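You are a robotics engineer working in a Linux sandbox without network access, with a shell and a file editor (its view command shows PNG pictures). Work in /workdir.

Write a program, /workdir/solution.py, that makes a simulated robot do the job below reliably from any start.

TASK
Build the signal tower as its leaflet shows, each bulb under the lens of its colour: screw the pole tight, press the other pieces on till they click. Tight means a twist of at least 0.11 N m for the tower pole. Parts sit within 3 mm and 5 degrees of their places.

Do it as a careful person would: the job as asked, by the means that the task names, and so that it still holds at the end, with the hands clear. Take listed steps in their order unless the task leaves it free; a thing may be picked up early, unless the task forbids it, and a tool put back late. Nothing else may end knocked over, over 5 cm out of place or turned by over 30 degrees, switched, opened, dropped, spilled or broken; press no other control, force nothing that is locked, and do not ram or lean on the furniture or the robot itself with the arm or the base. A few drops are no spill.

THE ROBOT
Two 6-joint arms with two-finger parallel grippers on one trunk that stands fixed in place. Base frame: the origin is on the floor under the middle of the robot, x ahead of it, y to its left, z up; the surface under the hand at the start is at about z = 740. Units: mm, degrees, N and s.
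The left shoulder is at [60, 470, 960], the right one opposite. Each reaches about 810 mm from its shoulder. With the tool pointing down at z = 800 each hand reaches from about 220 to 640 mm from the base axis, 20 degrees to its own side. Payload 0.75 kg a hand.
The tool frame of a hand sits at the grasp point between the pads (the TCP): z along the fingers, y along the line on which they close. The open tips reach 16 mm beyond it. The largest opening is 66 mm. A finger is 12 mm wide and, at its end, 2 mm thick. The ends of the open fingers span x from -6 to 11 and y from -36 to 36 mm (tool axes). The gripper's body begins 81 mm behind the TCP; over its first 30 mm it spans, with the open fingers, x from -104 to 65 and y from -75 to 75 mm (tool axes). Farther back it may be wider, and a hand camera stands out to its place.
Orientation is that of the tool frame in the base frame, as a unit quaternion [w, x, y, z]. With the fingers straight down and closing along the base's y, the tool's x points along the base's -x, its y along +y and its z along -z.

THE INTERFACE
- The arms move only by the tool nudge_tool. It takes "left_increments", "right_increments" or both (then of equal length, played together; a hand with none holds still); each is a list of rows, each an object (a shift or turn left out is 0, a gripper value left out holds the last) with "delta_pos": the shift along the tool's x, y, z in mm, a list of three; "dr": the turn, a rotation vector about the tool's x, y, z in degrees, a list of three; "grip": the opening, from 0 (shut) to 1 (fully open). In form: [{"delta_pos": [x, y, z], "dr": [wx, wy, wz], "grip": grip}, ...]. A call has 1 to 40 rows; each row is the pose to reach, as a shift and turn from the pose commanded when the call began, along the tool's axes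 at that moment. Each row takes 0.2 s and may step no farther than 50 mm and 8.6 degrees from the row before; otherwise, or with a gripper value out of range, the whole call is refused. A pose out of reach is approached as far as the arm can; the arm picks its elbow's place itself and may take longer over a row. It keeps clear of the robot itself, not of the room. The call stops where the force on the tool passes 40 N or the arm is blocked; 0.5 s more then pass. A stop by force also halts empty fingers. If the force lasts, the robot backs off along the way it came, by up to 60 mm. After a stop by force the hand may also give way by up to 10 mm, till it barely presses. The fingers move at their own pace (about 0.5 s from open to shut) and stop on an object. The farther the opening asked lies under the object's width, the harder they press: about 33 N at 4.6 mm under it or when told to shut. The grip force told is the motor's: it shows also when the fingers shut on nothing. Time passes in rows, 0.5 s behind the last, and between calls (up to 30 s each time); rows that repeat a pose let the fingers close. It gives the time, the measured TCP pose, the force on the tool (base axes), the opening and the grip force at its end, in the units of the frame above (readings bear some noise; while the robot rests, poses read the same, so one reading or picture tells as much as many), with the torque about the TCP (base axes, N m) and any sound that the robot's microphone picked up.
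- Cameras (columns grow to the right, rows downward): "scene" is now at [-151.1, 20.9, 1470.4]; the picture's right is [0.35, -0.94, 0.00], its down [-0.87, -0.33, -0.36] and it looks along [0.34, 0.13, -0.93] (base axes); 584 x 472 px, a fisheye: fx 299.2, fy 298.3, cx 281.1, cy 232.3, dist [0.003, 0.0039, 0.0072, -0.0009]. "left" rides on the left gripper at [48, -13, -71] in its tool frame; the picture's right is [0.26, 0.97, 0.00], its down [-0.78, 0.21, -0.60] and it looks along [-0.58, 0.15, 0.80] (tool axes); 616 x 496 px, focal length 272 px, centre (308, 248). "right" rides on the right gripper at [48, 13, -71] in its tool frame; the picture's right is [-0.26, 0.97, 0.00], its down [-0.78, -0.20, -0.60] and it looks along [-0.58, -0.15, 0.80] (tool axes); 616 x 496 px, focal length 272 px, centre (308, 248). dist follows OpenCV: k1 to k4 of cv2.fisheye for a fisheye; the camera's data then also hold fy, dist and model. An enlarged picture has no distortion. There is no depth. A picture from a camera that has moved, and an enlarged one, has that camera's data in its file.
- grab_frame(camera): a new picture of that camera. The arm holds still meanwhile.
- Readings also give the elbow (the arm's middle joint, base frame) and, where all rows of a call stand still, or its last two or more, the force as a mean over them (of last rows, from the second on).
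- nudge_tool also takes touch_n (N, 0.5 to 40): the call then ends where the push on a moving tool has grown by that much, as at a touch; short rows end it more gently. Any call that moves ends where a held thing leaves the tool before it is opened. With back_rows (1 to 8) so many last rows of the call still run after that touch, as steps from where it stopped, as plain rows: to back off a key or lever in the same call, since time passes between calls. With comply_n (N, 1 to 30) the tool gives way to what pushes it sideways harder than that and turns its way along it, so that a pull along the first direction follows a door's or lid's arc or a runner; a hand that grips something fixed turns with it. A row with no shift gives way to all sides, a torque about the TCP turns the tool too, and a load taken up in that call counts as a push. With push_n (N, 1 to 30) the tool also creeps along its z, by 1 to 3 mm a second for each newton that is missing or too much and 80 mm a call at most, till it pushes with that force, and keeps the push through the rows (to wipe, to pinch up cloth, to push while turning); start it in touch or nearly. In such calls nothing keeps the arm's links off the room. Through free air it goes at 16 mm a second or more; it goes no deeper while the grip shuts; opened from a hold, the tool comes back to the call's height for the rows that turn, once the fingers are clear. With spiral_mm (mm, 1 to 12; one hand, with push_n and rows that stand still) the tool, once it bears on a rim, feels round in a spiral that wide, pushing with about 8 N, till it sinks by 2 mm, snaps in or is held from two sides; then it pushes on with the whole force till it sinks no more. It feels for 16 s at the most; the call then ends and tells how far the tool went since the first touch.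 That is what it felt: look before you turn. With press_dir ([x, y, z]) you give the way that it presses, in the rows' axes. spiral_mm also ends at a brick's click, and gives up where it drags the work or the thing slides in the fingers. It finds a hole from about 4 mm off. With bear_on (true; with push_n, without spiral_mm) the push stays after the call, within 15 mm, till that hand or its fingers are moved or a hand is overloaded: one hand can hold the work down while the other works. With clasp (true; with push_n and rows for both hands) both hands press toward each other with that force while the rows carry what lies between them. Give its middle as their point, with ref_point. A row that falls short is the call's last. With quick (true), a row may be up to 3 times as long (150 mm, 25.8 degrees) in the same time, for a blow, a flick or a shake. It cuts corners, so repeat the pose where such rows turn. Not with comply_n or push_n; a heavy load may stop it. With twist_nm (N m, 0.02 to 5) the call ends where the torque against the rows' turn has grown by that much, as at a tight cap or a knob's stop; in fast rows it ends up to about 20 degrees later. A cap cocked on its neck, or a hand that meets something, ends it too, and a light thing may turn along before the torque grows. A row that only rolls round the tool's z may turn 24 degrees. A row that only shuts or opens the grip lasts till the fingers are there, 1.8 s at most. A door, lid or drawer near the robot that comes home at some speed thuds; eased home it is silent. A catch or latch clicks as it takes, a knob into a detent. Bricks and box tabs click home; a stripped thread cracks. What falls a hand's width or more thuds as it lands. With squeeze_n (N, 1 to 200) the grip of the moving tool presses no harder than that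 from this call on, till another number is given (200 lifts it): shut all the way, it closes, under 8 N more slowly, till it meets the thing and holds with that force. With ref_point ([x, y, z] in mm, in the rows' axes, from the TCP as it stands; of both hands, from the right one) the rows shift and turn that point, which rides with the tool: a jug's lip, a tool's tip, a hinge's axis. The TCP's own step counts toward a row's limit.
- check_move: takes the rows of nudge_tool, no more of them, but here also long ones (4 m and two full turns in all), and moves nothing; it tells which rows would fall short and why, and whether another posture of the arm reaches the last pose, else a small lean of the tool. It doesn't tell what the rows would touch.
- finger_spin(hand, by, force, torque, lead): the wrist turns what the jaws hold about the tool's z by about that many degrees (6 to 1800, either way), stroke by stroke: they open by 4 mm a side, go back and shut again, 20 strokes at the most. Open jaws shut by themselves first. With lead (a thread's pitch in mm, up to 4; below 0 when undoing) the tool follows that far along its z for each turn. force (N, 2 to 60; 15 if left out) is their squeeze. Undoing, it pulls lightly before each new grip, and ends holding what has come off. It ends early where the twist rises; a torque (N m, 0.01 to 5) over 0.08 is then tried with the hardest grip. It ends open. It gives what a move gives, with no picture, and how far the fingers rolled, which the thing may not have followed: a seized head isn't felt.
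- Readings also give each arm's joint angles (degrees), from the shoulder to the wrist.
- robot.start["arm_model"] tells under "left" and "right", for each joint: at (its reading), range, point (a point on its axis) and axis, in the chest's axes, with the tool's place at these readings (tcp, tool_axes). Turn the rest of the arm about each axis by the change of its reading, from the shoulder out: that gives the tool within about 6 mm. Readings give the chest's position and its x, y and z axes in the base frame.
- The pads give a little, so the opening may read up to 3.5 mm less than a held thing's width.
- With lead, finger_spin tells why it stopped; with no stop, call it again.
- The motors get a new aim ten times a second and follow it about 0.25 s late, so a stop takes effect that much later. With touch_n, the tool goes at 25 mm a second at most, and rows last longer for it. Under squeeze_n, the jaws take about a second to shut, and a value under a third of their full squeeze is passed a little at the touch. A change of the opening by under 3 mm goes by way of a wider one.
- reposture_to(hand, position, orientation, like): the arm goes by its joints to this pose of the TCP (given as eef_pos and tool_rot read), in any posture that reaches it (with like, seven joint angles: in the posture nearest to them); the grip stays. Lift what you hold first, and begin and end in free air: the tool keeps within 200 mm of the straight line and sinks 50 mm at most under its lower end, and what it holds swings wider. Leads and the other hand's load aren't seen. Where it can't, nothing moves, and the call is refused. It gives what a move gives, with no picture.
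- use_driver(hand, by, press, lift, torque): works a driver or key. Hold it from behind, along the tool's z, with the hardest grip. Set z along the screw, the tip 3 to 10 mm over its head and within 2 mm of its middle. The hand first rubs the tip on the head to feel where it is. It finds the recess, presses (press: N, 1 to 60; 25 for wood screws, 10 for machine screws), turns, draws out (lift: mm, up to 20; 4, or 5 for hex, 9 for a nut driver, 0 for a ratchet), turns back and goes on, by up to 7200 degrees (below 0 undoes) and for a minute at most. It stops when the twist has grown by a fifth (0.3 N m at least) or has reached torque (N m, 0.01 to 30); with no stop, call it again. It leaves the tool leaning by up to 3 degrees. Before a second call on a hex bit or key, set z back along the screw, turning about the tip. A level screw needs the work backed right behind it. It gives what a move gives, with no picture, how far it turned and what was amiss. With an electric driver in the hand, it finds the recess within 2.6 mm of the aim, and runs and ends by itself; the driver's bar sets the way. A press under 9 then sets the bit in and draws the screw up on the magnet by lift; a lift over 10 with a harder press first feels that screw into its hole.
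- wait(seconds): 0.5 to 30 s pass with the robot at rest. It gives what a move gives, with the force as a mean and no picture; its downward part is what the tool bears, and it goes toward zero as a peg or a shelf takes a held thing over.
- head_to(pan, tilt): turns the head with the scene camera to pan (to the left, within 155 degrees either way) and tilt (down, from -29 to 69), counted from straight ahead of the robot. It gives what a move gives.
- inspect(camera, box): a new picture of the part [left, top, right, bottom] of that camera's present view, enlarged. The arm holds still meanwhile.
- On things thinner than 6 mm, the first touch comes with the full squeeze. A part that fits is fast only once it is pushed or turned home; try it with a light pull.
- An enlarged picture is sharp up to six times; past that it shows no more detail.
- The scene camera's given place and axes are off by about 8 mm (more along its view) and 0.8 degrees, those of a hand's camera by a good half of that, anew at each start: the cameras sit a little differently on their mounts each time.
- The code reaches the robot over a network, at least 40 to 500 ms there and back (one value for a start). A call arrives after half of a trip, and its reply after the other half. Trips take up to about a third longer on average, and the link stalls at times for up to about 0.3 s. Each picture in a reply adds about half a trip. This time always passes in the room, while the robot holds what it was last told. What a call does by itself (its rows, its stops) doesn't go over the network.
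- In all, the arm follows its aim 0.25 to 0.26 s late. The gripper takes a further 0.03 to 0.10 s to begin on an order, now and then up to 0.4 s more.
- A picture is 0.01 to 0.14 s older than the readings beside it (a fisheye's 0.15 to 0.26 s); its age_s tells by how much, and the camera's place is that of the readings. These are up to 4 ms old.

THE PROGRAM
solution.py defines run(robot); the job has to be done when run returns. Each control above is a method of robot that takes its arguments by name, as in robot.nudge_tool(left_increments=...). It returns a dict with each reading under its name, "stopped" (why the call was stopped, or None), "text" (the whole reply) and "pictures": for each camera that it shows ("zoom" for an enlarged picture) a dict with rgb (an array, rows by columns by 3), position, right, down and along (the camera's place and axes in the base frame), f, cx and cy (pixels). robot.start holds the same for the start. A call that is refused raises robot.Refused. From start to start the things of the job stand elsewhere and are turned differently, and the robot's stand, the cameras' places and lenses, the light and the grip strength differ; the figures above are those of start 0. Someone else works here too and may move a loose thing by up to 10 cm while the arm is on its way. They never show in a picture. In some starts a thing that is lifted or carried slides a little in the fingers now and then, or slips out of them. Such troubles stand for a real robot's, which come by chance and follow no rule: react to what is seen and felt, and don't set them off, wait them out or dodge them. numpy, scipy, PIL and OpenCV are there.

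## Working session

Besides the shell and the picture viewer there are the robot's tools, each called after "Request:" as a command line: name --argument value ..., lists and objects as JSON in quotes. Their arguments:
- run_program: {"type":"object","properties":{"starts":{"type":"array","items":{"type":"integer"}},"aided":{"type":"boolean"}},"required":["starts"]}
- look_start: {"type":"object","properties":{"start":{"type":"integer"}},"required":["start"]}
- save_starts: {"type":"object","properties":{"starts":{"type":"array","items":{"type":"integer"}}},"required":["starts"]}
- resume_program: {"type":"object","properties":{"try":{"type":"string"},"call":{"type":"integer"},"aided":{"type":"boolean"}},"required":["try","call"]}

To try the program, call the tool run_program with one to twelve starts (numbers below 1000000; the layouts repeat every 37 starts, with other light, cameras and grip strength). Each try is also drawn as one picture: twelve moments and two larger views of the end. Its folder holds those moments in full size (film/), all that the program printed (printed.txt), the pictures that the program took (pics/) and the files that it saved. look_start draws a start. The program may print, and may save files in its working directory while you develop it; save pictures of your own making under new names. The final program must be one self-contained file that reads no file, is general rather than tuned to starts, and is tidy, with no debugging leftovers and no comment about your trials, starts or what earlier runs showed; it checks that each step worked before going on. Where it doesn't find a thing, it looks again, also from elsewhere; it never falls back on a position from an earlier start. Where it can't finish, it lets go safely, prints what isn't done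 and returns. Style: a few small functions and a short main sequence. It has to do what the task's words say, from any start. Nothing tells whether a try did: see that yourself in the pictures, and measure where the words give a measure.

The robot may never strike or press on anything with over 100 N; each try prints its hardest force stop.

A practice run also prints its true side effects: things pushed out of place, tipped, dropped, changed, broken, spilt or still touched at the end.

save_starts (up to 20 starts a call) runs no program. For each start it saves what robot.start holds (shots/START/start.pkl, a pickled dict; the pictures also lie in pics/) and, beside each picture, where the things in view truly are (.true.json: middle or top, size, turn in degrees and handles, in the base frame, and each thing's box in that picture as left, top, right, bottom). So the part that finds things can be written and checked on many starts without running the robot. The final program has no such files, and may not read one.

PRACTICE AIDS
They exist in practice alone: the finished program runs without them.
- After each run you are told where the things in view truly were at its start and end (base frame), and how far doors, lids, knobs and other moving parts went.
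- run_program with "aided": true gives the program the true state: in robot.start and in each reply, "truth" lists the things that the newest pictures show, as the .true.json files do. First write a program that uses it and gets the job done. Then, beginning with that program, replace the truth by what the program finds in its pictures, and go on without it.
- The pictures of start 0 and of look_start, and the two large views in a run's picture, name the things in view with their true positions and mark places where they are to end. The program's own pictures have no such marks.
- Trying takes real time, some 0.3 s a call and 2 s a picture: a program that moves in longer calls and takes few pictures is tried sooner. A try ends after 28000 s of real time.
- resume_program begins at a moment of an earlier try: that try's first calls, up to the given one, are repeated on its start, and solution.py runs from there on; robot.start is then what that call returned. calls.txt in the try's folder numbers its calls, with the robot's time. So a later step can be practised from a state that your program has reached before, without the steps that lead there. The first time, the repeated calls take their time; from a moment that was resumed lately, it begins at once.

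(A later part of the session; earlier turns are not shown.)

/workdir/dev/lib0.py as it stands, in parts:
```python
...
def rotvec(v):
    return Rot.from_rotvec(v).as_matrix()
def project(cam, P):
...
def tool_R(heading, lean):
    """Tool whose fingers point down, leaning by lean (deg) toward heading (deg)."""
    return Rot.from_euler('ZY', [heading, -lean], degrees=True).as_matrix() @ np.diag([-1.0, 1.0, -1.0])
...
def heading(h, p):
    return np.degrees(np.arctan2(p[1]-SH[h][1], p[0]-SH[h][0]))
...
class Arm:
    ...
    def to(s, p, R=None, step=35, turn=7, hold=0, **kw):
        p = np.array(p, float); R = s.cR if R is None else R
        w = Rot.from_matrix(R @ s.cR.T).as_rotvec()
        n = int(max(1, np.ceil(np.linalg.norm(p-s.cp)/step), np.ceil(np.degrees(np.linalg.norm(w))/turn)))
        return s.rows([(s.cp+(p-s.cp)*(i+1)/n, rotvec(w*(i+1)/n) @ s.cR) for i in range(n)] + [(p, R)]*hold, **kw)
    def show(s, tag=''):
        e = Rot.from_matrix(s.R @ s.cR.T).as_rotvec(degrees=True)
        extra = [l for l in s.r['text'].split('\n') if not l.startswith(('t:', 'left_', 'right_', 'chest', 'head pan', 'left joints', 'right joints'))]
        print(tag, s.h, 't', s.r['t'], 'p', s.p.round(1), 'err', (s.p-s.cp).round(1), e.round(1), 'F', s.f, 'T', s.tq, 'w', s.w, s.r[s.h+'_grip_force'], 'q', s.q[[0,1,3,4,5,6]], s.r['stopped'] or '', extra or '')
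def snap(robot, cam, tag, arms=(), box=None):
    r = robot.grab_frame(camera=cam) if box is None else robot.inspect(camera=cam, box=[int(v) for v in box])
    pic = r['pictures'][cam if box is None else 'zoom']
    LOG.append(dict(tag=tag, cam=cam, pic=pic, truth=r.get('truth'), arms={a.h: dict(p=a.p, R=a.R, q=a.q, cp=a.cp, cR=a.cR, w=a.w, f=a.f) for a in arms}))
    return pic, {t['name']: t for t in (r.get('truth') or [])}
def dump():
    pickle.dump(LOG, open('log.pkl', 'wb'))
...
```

Request:
run_program --starts '[0]' --aided true

```text
start 0: the program ran to its end; ended at 45 s after 49 calls; force stops 0; side effects: none; picture: runs/005_start0/film.png
truly, at the start (base frame, mm): foot collar middle [464.0, -174.0, 747.0], turned -175.0 degrees; tower pole middle [478.0, -255.0, 772.0], turned 47.0 degrees; terminal housing middle [476.0, 74.0, 765.0], turned -47.0 degrees; green bulb middle [308.0, -198.0, 754.0], turned -117.0 degrees; green lens middle [299.0, 83.0, 767.0], turned -170.0 degrees; amber bulb middle [359.0, 260.0, 754.0], turned -138.0 degrees; amber lens middle [279.0, -32.0, 767.0], turned 15.0 degrees; red bulb middle [381.0, 139.0, 754.0], turned -112.0 degrees; red lens middle [289.0, -313.0, 767.0], turned 15.0 degrees; tower buzzer middle [433.0, -333.0, 756.0], turned 148.0 degrees; top cover middle [296.0, 224.0, 748.0], turned -97.0 degrees; tower foot middle [430.0, -75.0, 758.0], turned -90.0 degrees; clamp plate middle [680.0, 355.0, 744.0], turned 0.0 degrees; signal tower leaflet middle [690.0, -135.0, 873.0], turned -91.0 degrees
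truly, at the end (base frame, mm): foot collar middle [464.0, -174.0, 747.0], turned -175.0 degrees; tower pole middle [478.0, -255.0, 772.0], turned 47.0 degrees; terminal housing middle [476.0, 74.0, 765.0], turned -47.0 degrees; green bulb middle [308.0, -198.0, 754.0], turned -117.0 degrees; green lens middle [299.0, 83.0, 767.0], turned -170.0 degrees; amber bulb middle [359.0, 260.0, 754.0], turned -138.0 degrees; amber lens middle [279.0, -32.0, 767.0], turned 15.0 degrees; red bulb middle [381.0, 139.0, 754.0], turned -112.0 degrees; red lens middle [289.0, -313.0, 767.0], turned 15.0 degrees; tower buzzer middle [433.0, -333.0, 756.0], turned 148.0 degrees; top cover middle [296.0, 224.0, 748.0], turned -97.0 degrees; tower foot middle [430.0, -75.0, 758.0], turned -90.0 degrees; signal tower leaflet middle [690.0, -135.0, 873.0], turned -91.0 degrees
.2  0.3  0. ] F [-1.7 -2.2  0.1] T [ 0.08 -0.12  0.  ] w 66.0 0.1 q [ 46.8  25.  107.8   4.2   2.6  -4.3]  
ax2 1 right t 30.9 p [430.2 -74.9 860.6] err [ 0.2  0.1 -1.4] [-0.2  0.3  0. ] F [-2.4 -1.5 -0.4] T [ 0.18 -0.28  0.  ] w 66.0 0.1 q [ 46.8  25.  107.8   4.2   2.6  -4.3]  
ax2 1 right t 31.8 p [430.2 -75.1 860.4] err [ 0.2 -0.1 -2.6] [-0.2  0.3  0. ] F [ 0.   0.9 -1.4] T [ 0.2  -0.2  -0.05] w 66.0 0.1 q [ 46.8  25.  107.8   4.    2.7  -4.2]  
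ax2 1 right t 32.6 p [430.2 -75.7 860.1] err [ 0.2 -0.7 -3.9] [-0.4  0.5  0.1] F [-1.8 -1.4 -1.6] T [ 0.2  -0.25  0.02] w 66.0 0.1 q [ 46.7  25.  107.8   4.    2.8  -4.2]  
ax2 -1 right t 33.4 p [430.1 -75.5 860.2] err [ 0.1 -0.5 -2.8] [-0.4  0.4  0.1] F [-0.5  0.1 -0.5] T [ 0.07 -0.16 -0.01] w 66.0 0.0 q [ 46.7  25.  107.8   4.2   2.9  -4.4]  
ax2 -1 right t 34.3 p [429.9 -75.4 860.3] err [-0.1 -0.4 -1.7] [-0.4  0.5  0.1] F [-0.7  0.7  0.3] T [0.   0.04 0.03] w 66.0 0.1 q [ 46.8  25.  107.7   4.5   2.9  -4.7]  
ax2 -1 right t 35.1 p [429.8 -75.2 860.3] err [-0.2 -0.2 -0.7] [-0.5  0.5  0.2] F [ 0.5 -1.3  1. ] T [-0.1   0.15 -0.05] w 66.0 0.1 q [ 46.8  25.  107.7   4.6   2.9  -4.9]  
ax2 -1 right t 36.0 p [429.7 -75.3 860.3] err [-0.3 -0.3  0.3] [-0.5  0.5  0.2] F [ 0.4 -0.3  1.6] T [-0.24  0.27 -0.01] w 66.0 0.1 q [ 46.8  25.  107.7   4.6   2.8  -4.9]  
ax2 -1 right t 36.8 p [429.8 -74.9 860.6] err [-0.2  0.1  1.6] [-0.3  0.3  0.3] F [-0.6  0.1  2. ] T [-0.23  0.32 -0.02] w 66.0 0.0 q [ 46.8  25.  107.7   4.6   2.7  -4.8]  
ax2 -1 right t 37.6 p [430.1 -73.9 861.1] err [0.1 1.1 3.1] [-0.   0.1  0.2] F [0.5 0.9 2.9] T [-0.21  0.25  0.  ] w 66.0 0.1 q [ 46.9  25.  107.7   4.9   2.4  -5.1]  
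ax2 2 right t 38.5 p [430.3 -74.3 860.9] err [0.3 0.7 0.9] [-0.2  0.2  0.2] F [ 0.3 -0.5 -0.3] T [ 0.11 -0.17  0.03] w 66.0 0.0 q [ 46.8  25.  107.8   4.9   2.4  -5.1]  
wait right t 41.1 p [430.1 -74.4 860.6] err [0.1 0.6 0.6] [-0.2  0.2  0.2] F [0.5 0.1 0.5] T [ 0.13 -0.1  -0.02] w 66.0 0.1 q [ 46.8  25.1 107.8   4.9   2.4  -5.1]  
 right t 42.0 p [429.9 -74.2 860.6] err [   9.9  -44.2 -119.4] [ -0.3  -0.1 -42.6] F [-0.4  1.5  0.6] T [-0.03 -0.06  0.03] w 66.0 0.0 q [ 46.8  25.1 107.8   6.2   2.5  -6.7]  ["right hand out of reach, approached as far as the arm can: row 1 (row 1: the arm can't take that pose from this posture; short by 16.0 mm and 5.0 degrees)"]
 left t 44.1 p [ 262.6  201.3 1026.5] err [2.6 1.3 6.5] [-0.7 -0.7  0.2] F [ 0.1 -0.4  5. ] T [ 0.22  0.13 -0.05] w 66.2 0.0 q [ 51.3 -32.1 143.1  12.5  13.4 -14.3]
```

```bash
cd /workdir; cut -c1-190 runs/005_start0/printed.txt | head -30; ls runs/005_start0; cat > dev/mont.py <<'EOF'
import sys,cv2,glob,numpy as np
def mont(ims,cols,out,size=None):
    H=size or max(i.shape[0] for i in ims); W=size or max(i.shape[1] for i in ims)
    if size:
        ims=[cv2.resize(i,None,fx=size/max(i.shape[:2]),fy=size/max(i.shape[:2]),interpolation=cv2.INTER_AREA) for i in ims]
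        H=max(i.shape[0] for i in ims); W=max(i.shape[1] for i in ims)
    rows=(len(ims)+cols-1)//cols
    M=np.zeros((rows*H,cols*W,3),np.uint8)
    for k,i in enumerate(ims):
        M[k//cols*H:k//cols*H+i.shape[0],k%cols*W:k%cols*W+i.shape[1]]=i
    cv2.imwrite(out,M)
if __name__=='__main__':
    fs=sys.argv[3:]
    ims=[]
    for f in fs:
        im=cv2.imread(f); cv2.putText(im,f.split('/')[-1][:-4],(4,18),0,0.6,(0,255,255),2); ims.append(im)
    mont(ims,int(sys.argv[1]),'/workdir/pics/a.png',int(sys.argv[2]) or None)
EOF
python3 dev/mont.py 3 0 $(ls runs/005_start0/pics/*.png | tail -7 | tail -6)
```

```text
 left t 3.7 p [ 301.2  397.8 1050.9] err [ 1.2 -2.2  0.9] [-0.5 -0.3 -0.2] F [ 6.1 -1.1  5. ] T [-0.01 -0.16  0.02] w 66.2 0.1 q [ 13.9 -40.3 131.1   4.1  59.1  -7.4]  
lean0 right t 5.7 p [428.5 -75.2 901.9] err [-1.5 -0.2  1.9] [-0.   0.1 -0.4] F [-11.6 -12.4  -1.1] T [ 0.03 -0.08 -0.01] w 66.0 0.0 q [46.9 41.5 56.8  0.1 81.8  0.3]  
lean25 right t 7.3 p [429.6 -75.9 884.3] err [ -0.4  -0.9 -15.7] [-1.5  1.3  0.2] F [ 9.3 10.  -2.8] T [-0.12  0.19 -0.03] w 66.0 0.0 q [46.8 27.6 88.   0.1 41.4 -0.3]  
lean45 right t 8.8 p [429.4 -75.6 885.9] err [ -0.6  -0.6 -14.1] [-1.5  1.5  0.3] F [ 9.   7.5 -3.6] T [-0.11  0.18 -0.03] w 66.0 0.0 q [ 46.8  21.9 105.8   1.9   9.4  -2.2]  
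lean45 right t 10.0 p [429.5 -72.  868.8] err [-0.5  3.   8.8] [ 0.4 -0.3  0.3] F [1.  0.3 4.5] T [-0.2   0.22 -0.01] w 66.0 0.1 q [ 47.1  24.2 107.6   2.    2.8  -2. ]  
ax0 1 right t 11.3 p [429.9 -73.1 866.7] err [-1.1  1.9  6.7] [ 0.2 -0.1  0.3] F [-0.8 -0.2  4.8] T [-0.23  0.17  0.04] w 66.0 0.0 q [ 47.   24.4 107.7   1.8   2.7  -1.9]  
ax0 1 right t 12.2 p [430.4 -74.  865. ] err [-1.6  1.   5. ] [-0.1 -0.1  0.3] F [-4.3 -3.4  3.4] T [-0.18  0.15  0.02] w 66.0 0.0 q [ 46.8  24.6 107.6   3.7   2.8  -4.1]  
ax0 1 right t 13.0 p [430.9 -74.4 862.8] err [-2.1  0.6  2.8] [-0.2  0.1  0.3] F [-7.1 -5.5  3.5] T [-0.13  0.09  0.04] w 66.0 0.2 q [ 46.7  24.9 107.6   5.5   2.8  -5.8]  
ax0 1 right t 13.9 p [431.1 -74.3 862.8] err [-2.9  0.7  2.8] [-0.2  0.2  0.2] F [-6.3 -5.6  3.5] T [-0.13  0.07  0.02] w 66.0 0.1 q [ 46.7  24.9 107.6   5.6   2.8  -5.9]  
ax0 -1 right t 14.8 p [431.3 -74.2 862.9] err [-1.7  0.8  2.9] [-0.2  0.2  0.2] F [-5.8 -5.2  3.1] T [-0.07  0.11  0.03] w 66.0 0.1 q [ 46.7  24.9 107.5   5.6   2.8  -5.9]  
ax0 -1 right t 15.6 p [431.3 -74.1 863. ] err [-0.7  0.9  3. ] [-0.   0.1  0.2] F [-3.6 -3.7  3. ] T [-0.17  0.15  0.02] w 66.0 0.0 q [ 46.7  24.9 107.5   5.7   2.8  -6. ]  
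ax0 -1 right t 16.4 p [431.6 -74.2 863.3] err [0.6 0.8 3.3] [-0.   0.1  0.2] F [0.7 0.4 2.9] T [-0.25  0.22  0.1 ] w 66.0 0.1 q [ 46.7  24.9 107.5   6.    2.8  -6.3]  
ax0 -1 right t 17.3 p [431.5 -74.3 863.1] err [1.5 0.7 3.1] [-0.   0.1  0.2] F [-0.5 -0.4  3.1] T [-0.24  0.23  0.07] w 66.0 0.1 q [ 46.7  24.9 107.5   6.    2.7  -6.3]  
ax0 -1 right t 18.2 p [430.7 -74.3 862.4] err [1.7 0.7 2.4] [0.  0.1 0.1] F [4.1 2.4 2.6] T [-0.22  0.28  0.04] w 66.0 0.1 q [ 46.8  24.9 107.7   5.4   2.6  -5.5]  
ax0 -1 right t 19.0 p [429.6 -74.5 861.5] err [1.6 0.5 1.5] [-0.1  0.2  0.1] F [3.8 3.5 2.1] T [-0.2   0.29 -0.02] w 66.0 0.1 q [ 46.8  24.9 107.8   4.6   2.5  -4.7]  
ax0 2 right t 19.9 p [429.8 -74.9 861.3] err [-0.2  0.1  1.3] [-0.1  0.2  0.2] F [-1.  -1.2  2.1] T [-0.07  0.03  0.04] w 66.0 0.1 q [ 46.8  24.9 107.8   4.3   2.5  -4.5]  
ax1 1 right t 20.7 p [429.7 -74.8 861.3] err [-0.3 -0.8  1.3] [-0.1  0.2  0.2] F [-1.1 -1.8  2.6] T [-0.01  0.09  0.01] w 66.0 0.0 q [ 46.8  24.9 107.8   4.2   2.5  -4.4]  
ax1 1 right t 21.6 p [429.6 -74.7 861.2] err [-0.4 -1.7  1.2] [-0.1  0.1  0.1] F [-2.8 -4.5  1.4] T [ 0.04  0.01 -0.05] w 66.0 0.1 q [ 46.9  24.9 107.8   3.6   2.5  -3.8]  
ax1 1 right t 22.4 p [430.  -74.2 861.9] err [ 0.  -2.2  1.9] [-0.1  0.1  0.1] F [-7.1 -7.   0.9] T [ 0.21 -0.16 -0.05] w 66.0 0.1 q [ 46.9  25.  107.7   3.    2.5  -3.1]  
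ax1 1 right t 23.3 p [429.9 -72.5 863. ] err [-0.1 -1.5  3. ] [0.1 0.  0.3] F [-8.1 -7.7  1.5] T [ 0.22 -0.18 -0.02] w 66.0 0.2 q [ 47.   25.  107.6   1.1   2.5  -1. ]  
ax1 -1 right t 24.2 p [430.2 -72.3 863.2] err [ 0.2 -0.3  3.2] [0.1 0.  0.3] F [-6.  -6.3  1.6] T [ 0.27 -0.18 -0.05] w 66.0 0.1 q [ 47.1  25.  107.5   0.5   2.5  -0.5]  
ax1 -1 right t 25.0 p [430.2 -72.2 863.2] err [0.2 0.8 3.2] [ 0.1 -0.1  0.1] F [-3.3 -3.3  2. ] T [ 0.1  -0.17  0.04] w 66.0 0.0 q [ 47.1  25.  107.4   0.1   2.5  -0.2]  
ax1 -1 right t 25.9 p [430.3 -72.2 863.2] err [0.3 1.8 3.2] [ 0.1 -0.1  0.1] F [-0.3 -0.9  2.4] T [-0.01 -0.05  0.03] w 66.0 0.2 q [ 47.   25.  107.4   0.7   2.5  -0.8]  
ax1 -1 right t 26.7 p [430.1 -72.6 862.7] err [0.1 2.4 2.7] [ 0.  -0.   0.2] F [1.7 3.8 2.4] T [-0.15  0.12  0.03] w 66.0 0.0 q [ 47.   25.  107.5   1.3   2.5  -1.3]  
ax1 -1 right t 27.6 p [430.6 -73.  862.5] err [0.6 3.  2.5] [-0.1  0.   0.2] F [1.5 1.8 2.1] T [-0.08  0.    0.04] w 66.0 0.0 q [ 46.9  25.  107.5   1.9   2.6  -2.1]  
ax1 -1 right t 28.4 p [429.7 -74.5 860.8] err [-0.3  2.5  0.8] [-0.2  0.2  0.3] F [3.2 3.6 1.1] T [-0.25  0.22  0.08] w 66.0 0.1 q [ 46.9  25.  107.8   3.3   2.6  -3.6]  
ax1 2 right t 29.2 p [429.8 -74.9 860.6] err [-0.2  0.1  0.6] [-0.2  0.3  0. ] F [-2.  -0.7  0.8] T [-0.1   0.07  0.01] w 66.0 0.1 q [ 46.8  25.  107.8   4.2   2.6  -4.3]  
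ax2 1 right t 30.1 p [430.  -75.  860.6] err [ 0.   0.  -0.4] [-0.2  0.3  0. ] F [-1.7 -2.2  0.1] T [ 0.08 -0.12  0.  ] w 66.0 0.1 q [ 46.8  25.  107.8   4.2   2.6  -4.3]  
ax2 1 right t 30.9 p [430.2 -74.9 860.6] err [ 0.2  0.1 -1.4] [-0.2  0.3  0. ] F [-2.4 -1.5 -0.4] T [ 0.18 -0.28  0.  ] w 66.0 0.1 q [ 46.8  25.  107.8   4.2   2.6  -4.3]  
ax2 1 right t 31.8 p [430.2 -75.1 860.4] err [ 0.2 -0.1 -2.6] [-0.2  0.3  0. ] F [ 0.   0.9 -1.4] T [ 0.2  -0.2  -0.05] w 66.0 0.1 q [ 46.8  25.  107.8   4.    2.7  -4.2]  
calls.txt
film
film.png
log.pkl
pics
printed.txt
solution.py
```

View /workdir/pics/a.png

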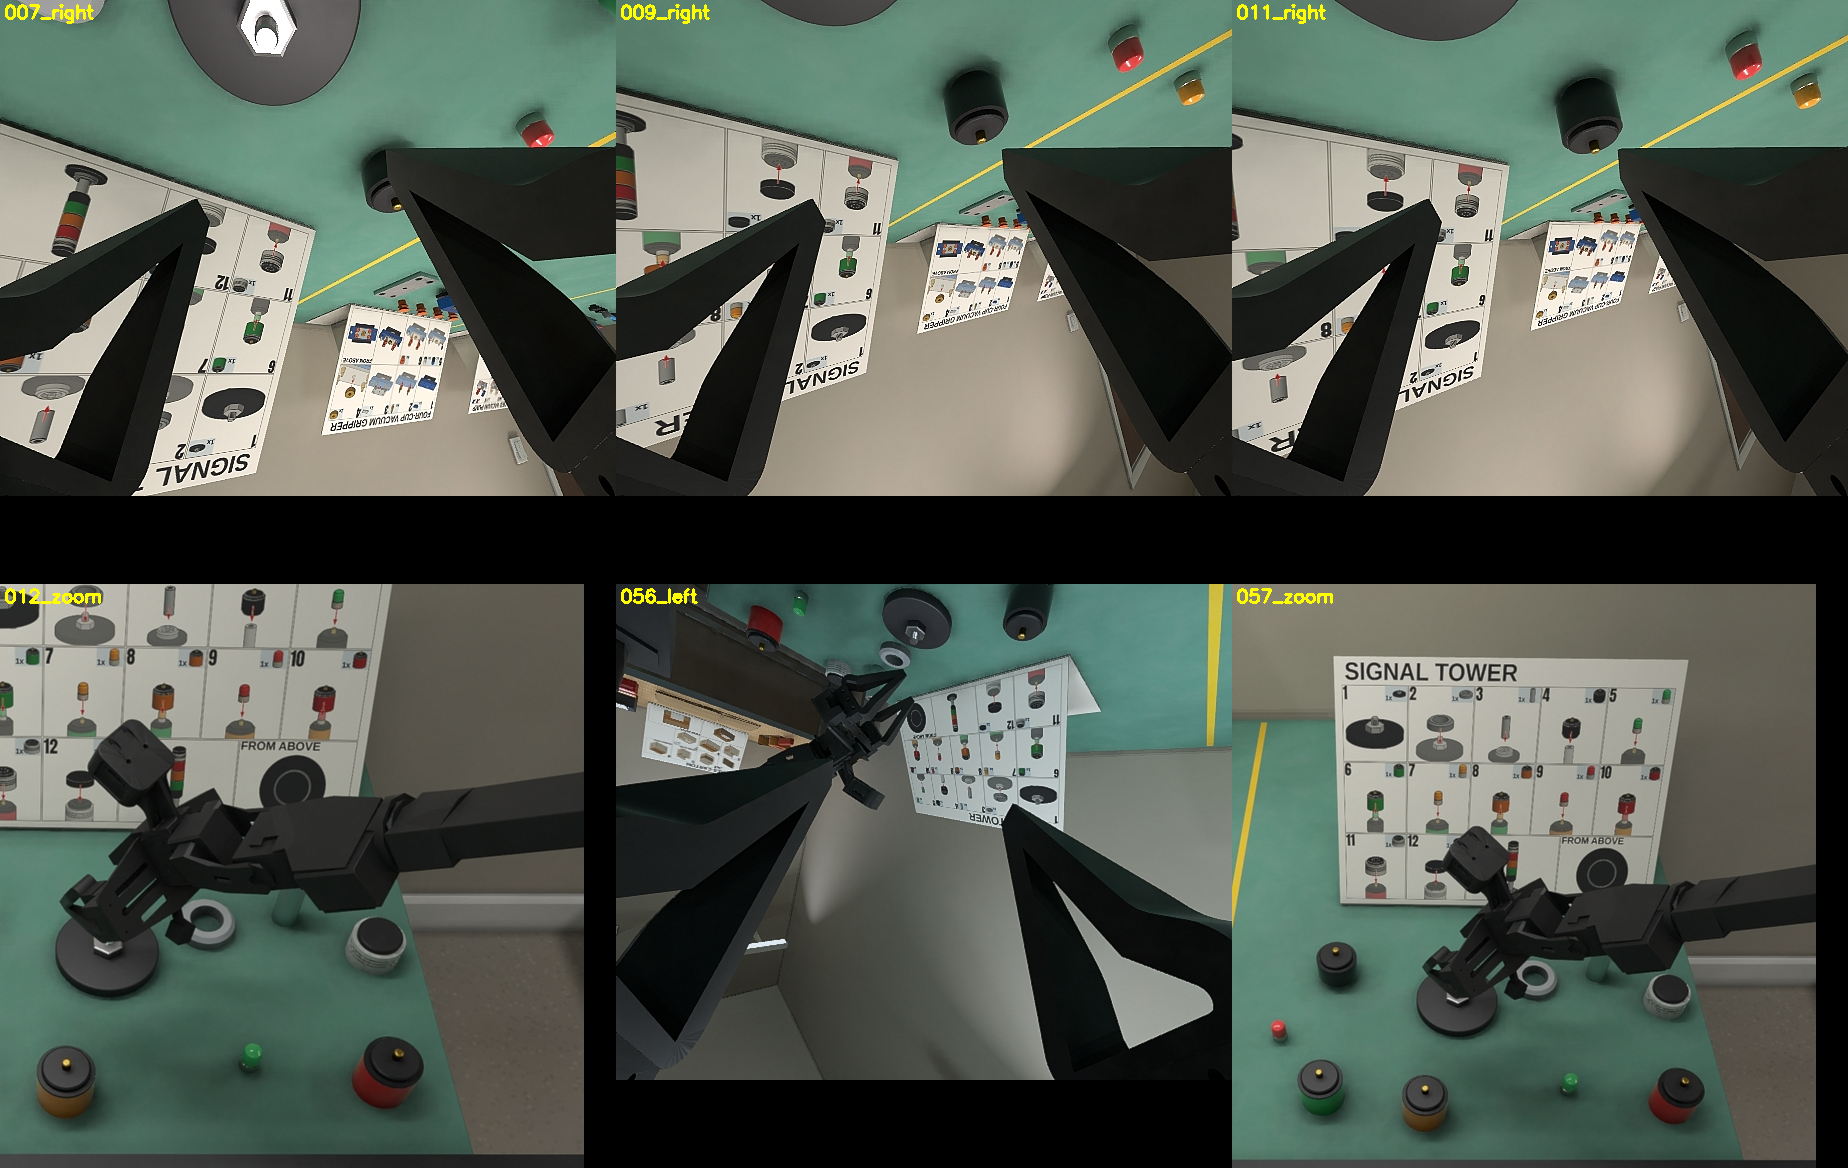

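```bash
cd /workdir; cat >> dev/lib0.py <<'EOF'
class Chain:
    def __init__(s, robot, h):
        m = robot.start['arm_model'][h]; k = [0, 1, 3, 4, 5, 6]
        s.at = np.array(m['at'])[k]; s.pt = np.array(m['point'])[k] + robot.start['chest position']
        s.ax = np.array(m['axis'])[k]; s.ax /= np.linalg.norm(s.ax, axis=1)[:, None]
        s.tcp = np.array(m['tcp']) + robot.start['chest position']; s.R0 = Rot.from_matrix(np.array(m['tool_axes']).T).as_matrix()
    def fk(s, q):
        R, t = np.eye(3), np.zeros(3); A, P = [], []
        for i in range(6):
            A.append(R @ s.ax[i]); P.append(R @ s.pt[i] + t)
            Q = rotvec(s.ax[i]*np.radians(q[i]-s.at[i]))
            t = t + R @ (s.pt[i] - Q @ s.pt[i]); R = R @ Q
        p = R @ s.tcp + t; A, P = np.array(A), np.array(P)
        return p, R @ s.R0, np.vstack([np.cross(A, p-P).T*np.pi/180, A.T])
K6 = [0, 1, 3, 4, 5, 6]
def gap(p1, R1, p0, R0):
    return np.r_[p1-p0, Rot.from_matrix(R1 @ R0.T).as_rotvec(degrees=True)]
EOF
cat > dev/e2.py <<'EOF'
def run(robot):
    L, R = Arm(robot, 'left'), Arm(robot, 'right')
    T = {t['name']: np.array(t['centre']) for t in robot.start['truth']}
    foot = T['tower foot']
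    robot.head_to(pan=0, tilt=55)
    L.to([300, 480, 1050], tool_R(0, 10)); R.to([300, -480, 1050], tool_R(0, 10))
    cam, _ = snap(robot, 'scene', 'all')
    for n in ['tower foot', 'foot collar', 'tower pole', 'terminal housing', 'green bulb', 'amber lens', 'tower buzzer', 'top cover']:
        u, v = project(cam, T[n])[0]
        snap(robot, 'scene', n, box=[u-30, v-30, u+30, v+30])
    for n, A in [('tower foot', R), ('foot collar', R), ('tower pole', R), ('tower buzzer', R), ('red lens', R), ('green bulb', R), ('terminal housing', L), ('top cover', L), ('amber bulb', L), ('green lens', L)]:
        if n == 'terminal housing': R.to([300, -480, 1050], tool_R(0, 10))
        hd = heading(A.h, T[n]); d = np.array([np.cos(np.radians(hd)), np.sin(np.radians(hd)), 0])
        for lean, back, z in ((20, 40, 840), (25, 30, 825)):
            p = T[n] - d*back; p[2] = z
            if lean == 20: A.to(np.r_[p[:2], 900], tool_R(hd, lean))
            A.to(p, tool_R(hd, lean), step=20); A.show(n)
            cam, _ = snap(robot, A.h, n, [A])
        u, v = project(cam, T[n])[0]; s = 40 if 'bulb' in n else 90
        u = np.clip(u, s, 616-s); v = np.clip(v, s, 496-s)
        snap(robot, A.h, n+' zoom', [A], box=[u-s, v-s, u+s, v+s])
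        A.to(np.r_[p[:2], 900])
    L.to([300, 480, 1050], tool_R(0, 10))
    C = Chain(robot, 'right')
    p = np.array([480, -25, 920.]); R.to(p, tool_R(heading('right', p), 30)); R.show()
    data = []
    for j, st in enumerate([0.15, 0.15, 0.3, 0.5, 0.5, 0.5]):
        for sgn in [1]*8 + [-1]*16 + [1]*8:
            pp, RR, J = C.fk(R.q[K6])
            d = J[:, j]*st*sgn
            R.to(R.cp + d[:3], rotvec(np.radians(d[3:])) @ R.cR)
            e = np.linalg.solve(J, gap(R.cp, R.cR, R.p, R.R))
            tau = J.T @ np.r_[R.f/1000*180/np.pi, R.tq]
            data.append(dict(j=j, sgn=sgn, p=R.p, R=R.R, cp=R.cp, cR=R.cR, q=R.q[K6], e=e, tau=tau, J=J, t=R.r['t'], fk=gap(pp, RR, R.p, R.R), elbow=R.r['right_elbow']))
    pickle.dump(data, open('fric.pkl', 'wb'))
    dump()
EOF
cat dev/lib0.py dev/e2.py > solution.py
```

```text
(no output)
```

Request:
run_program --starts '[0]' --aided true

```text
start 0: the program ran to its end; ended at 240 s after 277 calls; force stops 0; side effects: none; picture: runs/006_start0/film.png
truly, at the start (base frame, mm): foot collar middle [464.0, -174.0, 747.0], turned -175.0 degrees; tower pole middle [478.0, -255.0, 772.0], turned 47.0 degrees; terminal housing middle [476.0, 74.0, 765.0], turned -47.0 degrees; green bulb middle [308.0, -198.0, 754.0], turned -117.0 degrees; green lens middle [299.0, 83.0, 767.0], turned -170.0 degrees; amber bulb middle [359.0, 260.0, 754.0], turned -138.0 degrees; amber lens middle [279.0, -32.0, 767.0], turned 15.0 degrees; red bulb middle [381.0, 139.0, 754.0], turned -112.0 degrees; red lens middle [289.0, -313.0, 767.0], turned 15.0 degrees; tower buzzer middle [433.0, -333.0, 756.0], turned 148.0 degrees; top cover middle [296.0, 224.0, 748.0], turned -97.0 degrees; tower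 foot middle [430.0, -75.0, 758.0], turned -90.0 degrees; clamp plate middle [680.0, 355.0, 744.0], turned 0.0 degrees; signal tower leaflet middle [690.0, -135.0, 873.0], turned -91.0 degrees
truly, at the end (base frame, mm): foot collar middle [464.0, -174.0, 747.0], turned -175.0 degrees; tower pole middle [478.0, -255.0, 772.0], turned 47.0 degrees; terminal housing middle [476.0, 74.0, 765.0], turned -47.0 degrees; green bulb middle [308.0, -198.0, 754.0], turned -117.0 degrees; green lens middle [299.0, 83.0, 767.0], turned -170.0 degrees; amber lens middle [279.0, -32.0, 767.0], turned 15.0 degrees; red bulb middle [381.0, 139.0, 754.0], turned -112.0 degrees; red lens middle [289.0, -313.0, 767.0], turned 15.0 degrees; tower buzzer middle [433.0, -333.0, 756.0], turned 148.0 degrees; top cover middle [296.0, 224.0, 748.0], turned -97.0 degrees; tower foot middle [430.0, -75.0, 758.0], turned -90.0 degrees; signal tower leaflet middle [690.0, -135.0, 873.0], turned -91.0 degrees; gripper body middle [640.0, 545.0, 775.0], turned -90.0 degrees
-0.03] w 66.0 0.1 q [ 20.2   4.9 132.3   1.7  22.1  -1.4]  
tower buzzer right t 29.7 p [ 405.9 -340.3  832.8] err [1.1 3.  7.8] [ 0.6 -0.1  0.3] F [1.6 0.5 3.6] T [-0.03  0.24 -0.01] w 66.0 0.2 q [ 20.2   7.6 134.2   2.8  12.9  -2.8]  
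red lens right t 34.6 p [ 257.2 -331.9  844.4] err [1.2 3.7 4.4] [ 0.9 -0.6  0.1] F [-0.5  0.1  7.3] T [-0.21  0.26 -0.04] w 66.0 0.1 q [ 34.8 -14.7 156.    0.7  17.7  -0.3]  
red lens right t 35.6 p [ 265.9 -324.7  830.7] err [1.6 5.3 5.7] [ 0.7 -0.6  0.3] F [0.1 0.2 6.5] T [-0.1   0.15 -0.05] w 66.0 0.0 q [ 35.1  -9.9 158.3   1.    5.7  -0.7]  
green bulb right t 39.7 p [ 284.2 -224.4  847.2] err [3.2 3.2 7.2] [ 0.4 -0.7  0.1] F [1.1 1.1 4.5] T [-0.18  0.23 -0.03] w 66.0 0.0 q [ 47.7   0.7 137.9  -0.5  20.6   0.4]  
green bulb right t 40.8 p [ 290.5 -215.4  832.3] err [2.7 4.8 7.3] [ 0.4 -0.2  0.1] F [1.7 1.2 5.5] T [-0.12  0.22 -0.03] w 66.0 0.2 q [ 47.7   4.1 139.7   1.   10.9  -1.1]  
terminal housing left t 49.5 p [449.7  99.3 850.4] err [ 2.7 -2.3 10.4] [-0.6 -0.6  0.3] F [ 3.1 -2.1  4.6] T [ 0.22  0.21 -0.03] w 66.2 0.1 q [43.6 31.2 88.5  0.  39.6  0.2]  
terminal housing left t 50.5 p [456.7  92.5 835.2] err [ 2.4 -2.2 10.2] [-0.3 -0.1  0.3] F [ 2.4 -2.6  3.3] T [ 0.17  0.12 -0.04] w 66.2 0.2 q [43.6 32.6 90.8  0.  31.3  0.2]  
top cover left t 55.5 p [271.2 250.5 847.9] err [ 2.9 -2.4  7.9] [-0.8 -0.9  0.2] F [ 1.9 -0.2  5.5] T [0.16 0.19 0.02] w 66.2 0.0 q [ 46.2  -3.9 143.8  -0.6  19.    0.7]  
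top cover left t 56.7 p [277.7 243.  832.8] err [ 2.5 -2.6  7.8] [-0.8 -0.7 -0. ] F [ 1.3 -1.5  5.2] T [0.17 0.2  0.01] w 66.2 0.2 q [ 46.2  -0.3 146.1   0.9   8.1  -1. ]  
amber bulb left t 60.6 p [329.  279.9 848.4] err [ 2.7 -3.1  8.4] [-0.5 -1.   0. ] F [ 3.4 -0.7  5.1] T [0.14 0.19 0.01] w 66.2 0.0 q [ 35.3   0.  138.7  -0.4  20.3   0.6]  
amber bulb left t 61.7 p [337.  272.9 834.8] err [ 2.5 -4.3  9.8] [-0.6 -0.5 -0.3] F [ 1.4 -1.7  5.1] T [ 0.17  0.17 -0.04] w 66.2 0.1 q [ 35.3   3.  140.6   1.3  10.6  -1.3]  
green lens left t 66.2 p [282.1 112.5 847.4] err [ 4.1 -4.5  7.4] [-0.6 -0.7  0.1] F [ 1.8 -2.   5. ] T [0.17 0.17 0.04] w 66.2 0.1 q [ 58.2  13.7 118.8  -0.5  26.7   0.4]  
green lens left t 67.3 p [287.3 104.4 832. ] err [ 4.1 -4.1  7. ] [-0.6 -0.7  0.1] F [ 1.6 -2.5  3.6] T [0.12 0.11 0.  ] w 66.2 0.0 q [ 58.2  15.9 121.3  -0.8  16.8   0.7]  
 right t 75.6 p [480.  -29.3 922. ] err [ 0.  -4.3  2. ] [-0.1 -0.1 -0.1] F [ -9.2 -10.3  -1.2] T [ 0.14 -0.22 -0.01] w 66.0 0.1 q [46.4 34.6 70.5 -0.2 44.9 -0.1]
```

```bash
cd /workdir; python3 - <<'EOF'
import pickle,sys,cv2,numpy as np
sys.path.insert(0,'dev')
from mont import mont
L=pickle.load(open('runs/006_start0/log.pkl','rb'))
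print([(i,l['tag'],l['pic']['rgb'].shape[:2]) for i,l in enumerate(L)])
mont([l['pic']['rgb'][...,::-1].copy() for l in L[1:9]],4,'pics/a.png',400)
mont([l['pic']['rgb'][...,::-1].copy() for l in L if 'zoom' in l['tag']][:9],3,'pics/b.png',500)
D=pickle.load(open('runs/006_start0/fric.pkl','rb'))
np.set_printoptions(suppress=True,linewidth=250,precision=2)
for j in range(6):
    d=[x for x in D if x['j']==j]
    print(j,'e',np.array([x['e'][j] for x in d]))
    print('  tau',np.array([x['tau'][j] for x in d]).round(1 if j<3 else 2))
print(D[0]['fk'],D[-1]['fk'])
try:
    import matplotlib; print('mpl')
except Exception as e: print(e)
EOF
```

```text
[(0, 'all', (472, 584)), (1, 'tower foot', (584, 584)), (2, 'foot collar', (584, 584)), (3, 'tower pole', (584, 584)), (4, 'terminal housing', (584, 584)), (5, 'green bulb', (584, 584)), (6, 'amber lens', (584, 584)), (7, 'tower buzzer', (584, 584)), (8, 'top cover', (584, 584)), (9, 'tower foot', (496, 616)), (10, 'tower foot', (496, 616)), (11, 'tower foot zoom', (496, 616)), (12, 'foot collar', (496, 616)), (13, 'foot collar', (496, 616)), (14, 'foot collar zoom', (496, 616)), (15, 'tower pole', (496, 616)), (16, 'tower pole', (496, 616)), (17, 'tower pole zoom', (496, 616)), (18, 'tower buzzer', (496, 616)), (19, 'tower buzzer', (496, 616)), (20, 'tower buzzer zoom', (496, 616)), (21, 'red lens', (496, 616)), (22, 'red lens', (496, 616)), (23, 'red lens zoom', (496, 616)), (24, 'green bulb', (496, 616)), (25, 'green bulb', (496, 616)), (26, 'green bulb zoom', (496, 616)), (27, 'terminal housing', (496, 616)), (28, 'terminal housing', (496, 616)), (29, 'terminal housing zoom', (496, 616)), (30, 'top cover', (496, 616)), (31, 'top cover', (496, 616)), (32, 'top cover zoom', (496, 616)), (33, 'amber bulb', (496, 616)), (34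, 'amber bulb', (496, 616)), (35, 'amber bulb zoom', (496, 616)), (36, 'green lens', (496, 616)), (37, 'green lens', (496, 616)), (38, 'green lens zoom', (496, 616))]
0 e [ 0.22  0.2   0.12  0.23  0.27  0.23  0.09  0.08 -0.08 -0.15 -0.18 -0.09 -0.03 -0.05 -0.13  0.01  0.01 -0.1  -0.04 -0.19 -0.03  0.03 -0.01 -0.16  0.01  0.04  0.05  0.01  0.01 -0.02 -0.05 -0.04]
  tau [-0.3 -0.8  0.1 -0.1 -0.6 -0.5  0.2 -0.6  0.   0.2 -0.3  0.1 -0.   0.5  0.4  0.6  0.8  0.6  0.5  0.4  0.2  0.9 -0.6 -0.1 -0.3 -0.1  0.2 -0.4  0.1 -0.6 -0.5 -0.7]
1 e [ 0.27  0.4   0.49  0.47  0.61  0.68  0.55  0.61  0.36  0.25  0.06 -0.12 -0.27 -0.43 -0.58 -0.72 -0.87 -1.01 -1.18 -1.27 -1.49 -1.54 -1.69 -1.82 -1.67 -1.45 -1.27 -1.11 -1.   -0.86 -0.68 -0.53]
  tau [-0.1 -0.3 -0.5 -0.3 -2.6 -1.9 -0.4 -1.6  0.3  1.1  1.2 -0.  -1.  -0.7  0.3  0.1 -1.6  0.3  0.9  1.7 -0.5  1.2  1.7  1.6  1.2 -0.  -1.2  0.8 -0.4 -0.5  1.3  0.8]
2 e [ 0.46  0.85  0.36  0.45 -0.03  0.    0.26 -0.1  -0.22 -0.46 -0.27 -0.57  0.19  0.3   0.06  0.18  0.29  0.05  0.25  0.46  0.45  0.21  0.5   0.21  0.29  0.01  0.1   0.29  0.41  0.3   0.31  0.39]
  tau [-0.2 -1.8 -2.7 -2.4 -0.7 -2.7 -0.9 -1.4  1.2  2.6  3.7  3.1  2.3  1.7  3.4  3.2  2.9  3.3  3.1  1.6  3.6  3.7  2.9  3.5 -1.6  0.5 -2.6 -0.  -2.4 -1.9 -1.9 -2. ]
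3 e [ 0.44  0.39  0.14  0.27  0.25  0.34  0.09  0.33 -0.16 -0.37 -0.26 -0.28 -0.27 -0.33 -0.31 -0.11 -0.17 -0.22 -0.14 -0.02 -0.15 -0.24 -0.26 -0.21  0.2   0.32  0.67 -0.15 -0.    0.16  0.34  0.19]
  tau [-0.12 -0.11  0.02  0.11 -0.04 -0.14 -0.03  0.1  -0.11  0.05  0.13  0.21 -0.02  0.21  0.09  0.12 -0.   -0.01  0.    0.04 -0.07  0.    0.01 -0.06 -0.08  0.02 -0.07  0.08  0.03 -0.01 -0.07  0.06]
4 e [-0.02  0.33 -0.26  0.1  -0.52 -0.2  -0.59 -0.05 -0.47 -0.72 -0.38 -0.74 -0.29 -0.5  -1.04 -0.42 -0.82 -1.12 -1.23 -0.77 -0.96 -1.09 -1.26 -1.14 -0.5  -0.48  0.05 -0.43 -0.07 -0.52 -0.14 -0.43]
  tau [-1.49 -1.53  0.58 -0.17  1.37 -0.09  0.37  0.26  0.75  0.73 -1.57  0.04 -1.67 -0.1   2.1  -0.87 -0.3   1.17  2.22  0.72  0.9   1.76  0.92  0.87 -0.21  1.21 -1.51  1.15  0.26  1.92  0.06  1.64]
5 e [ 0.5   0.63  0.46  0.16  0.04  0.18  0.18  0.39 -0.13 -0.3   0.02 -0.35 -0.67 -0.17 -0.48 -0.85 -0.42 -0.43 -0.51  0.06 -0.44 -0.58  0.07 -0.39  0.45  0.6   0.6   0.42  0.42  0.7   0.5   0.17]
  tau [-0.06 -0.01 -0.06  0.03 -0.04 -0.04  0.03 -0.02 -0.01  0.07 -0.   -0.01  0.09 -0.02  0.11  0.1  -0.01  0.04  0.1  -0.07 -0.01  0.1  -0.02 -0.   -0.04  0.   -0.04 -0.01 -0.09 -0.04 -0.03 -0.01]
[-0.28 -3.   -0.45 -0.01  0.01 -0.15] [-0.35 -0.07 -0.21 -0.21 -0.16  0.71]
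No module named 'matplotlib'
```

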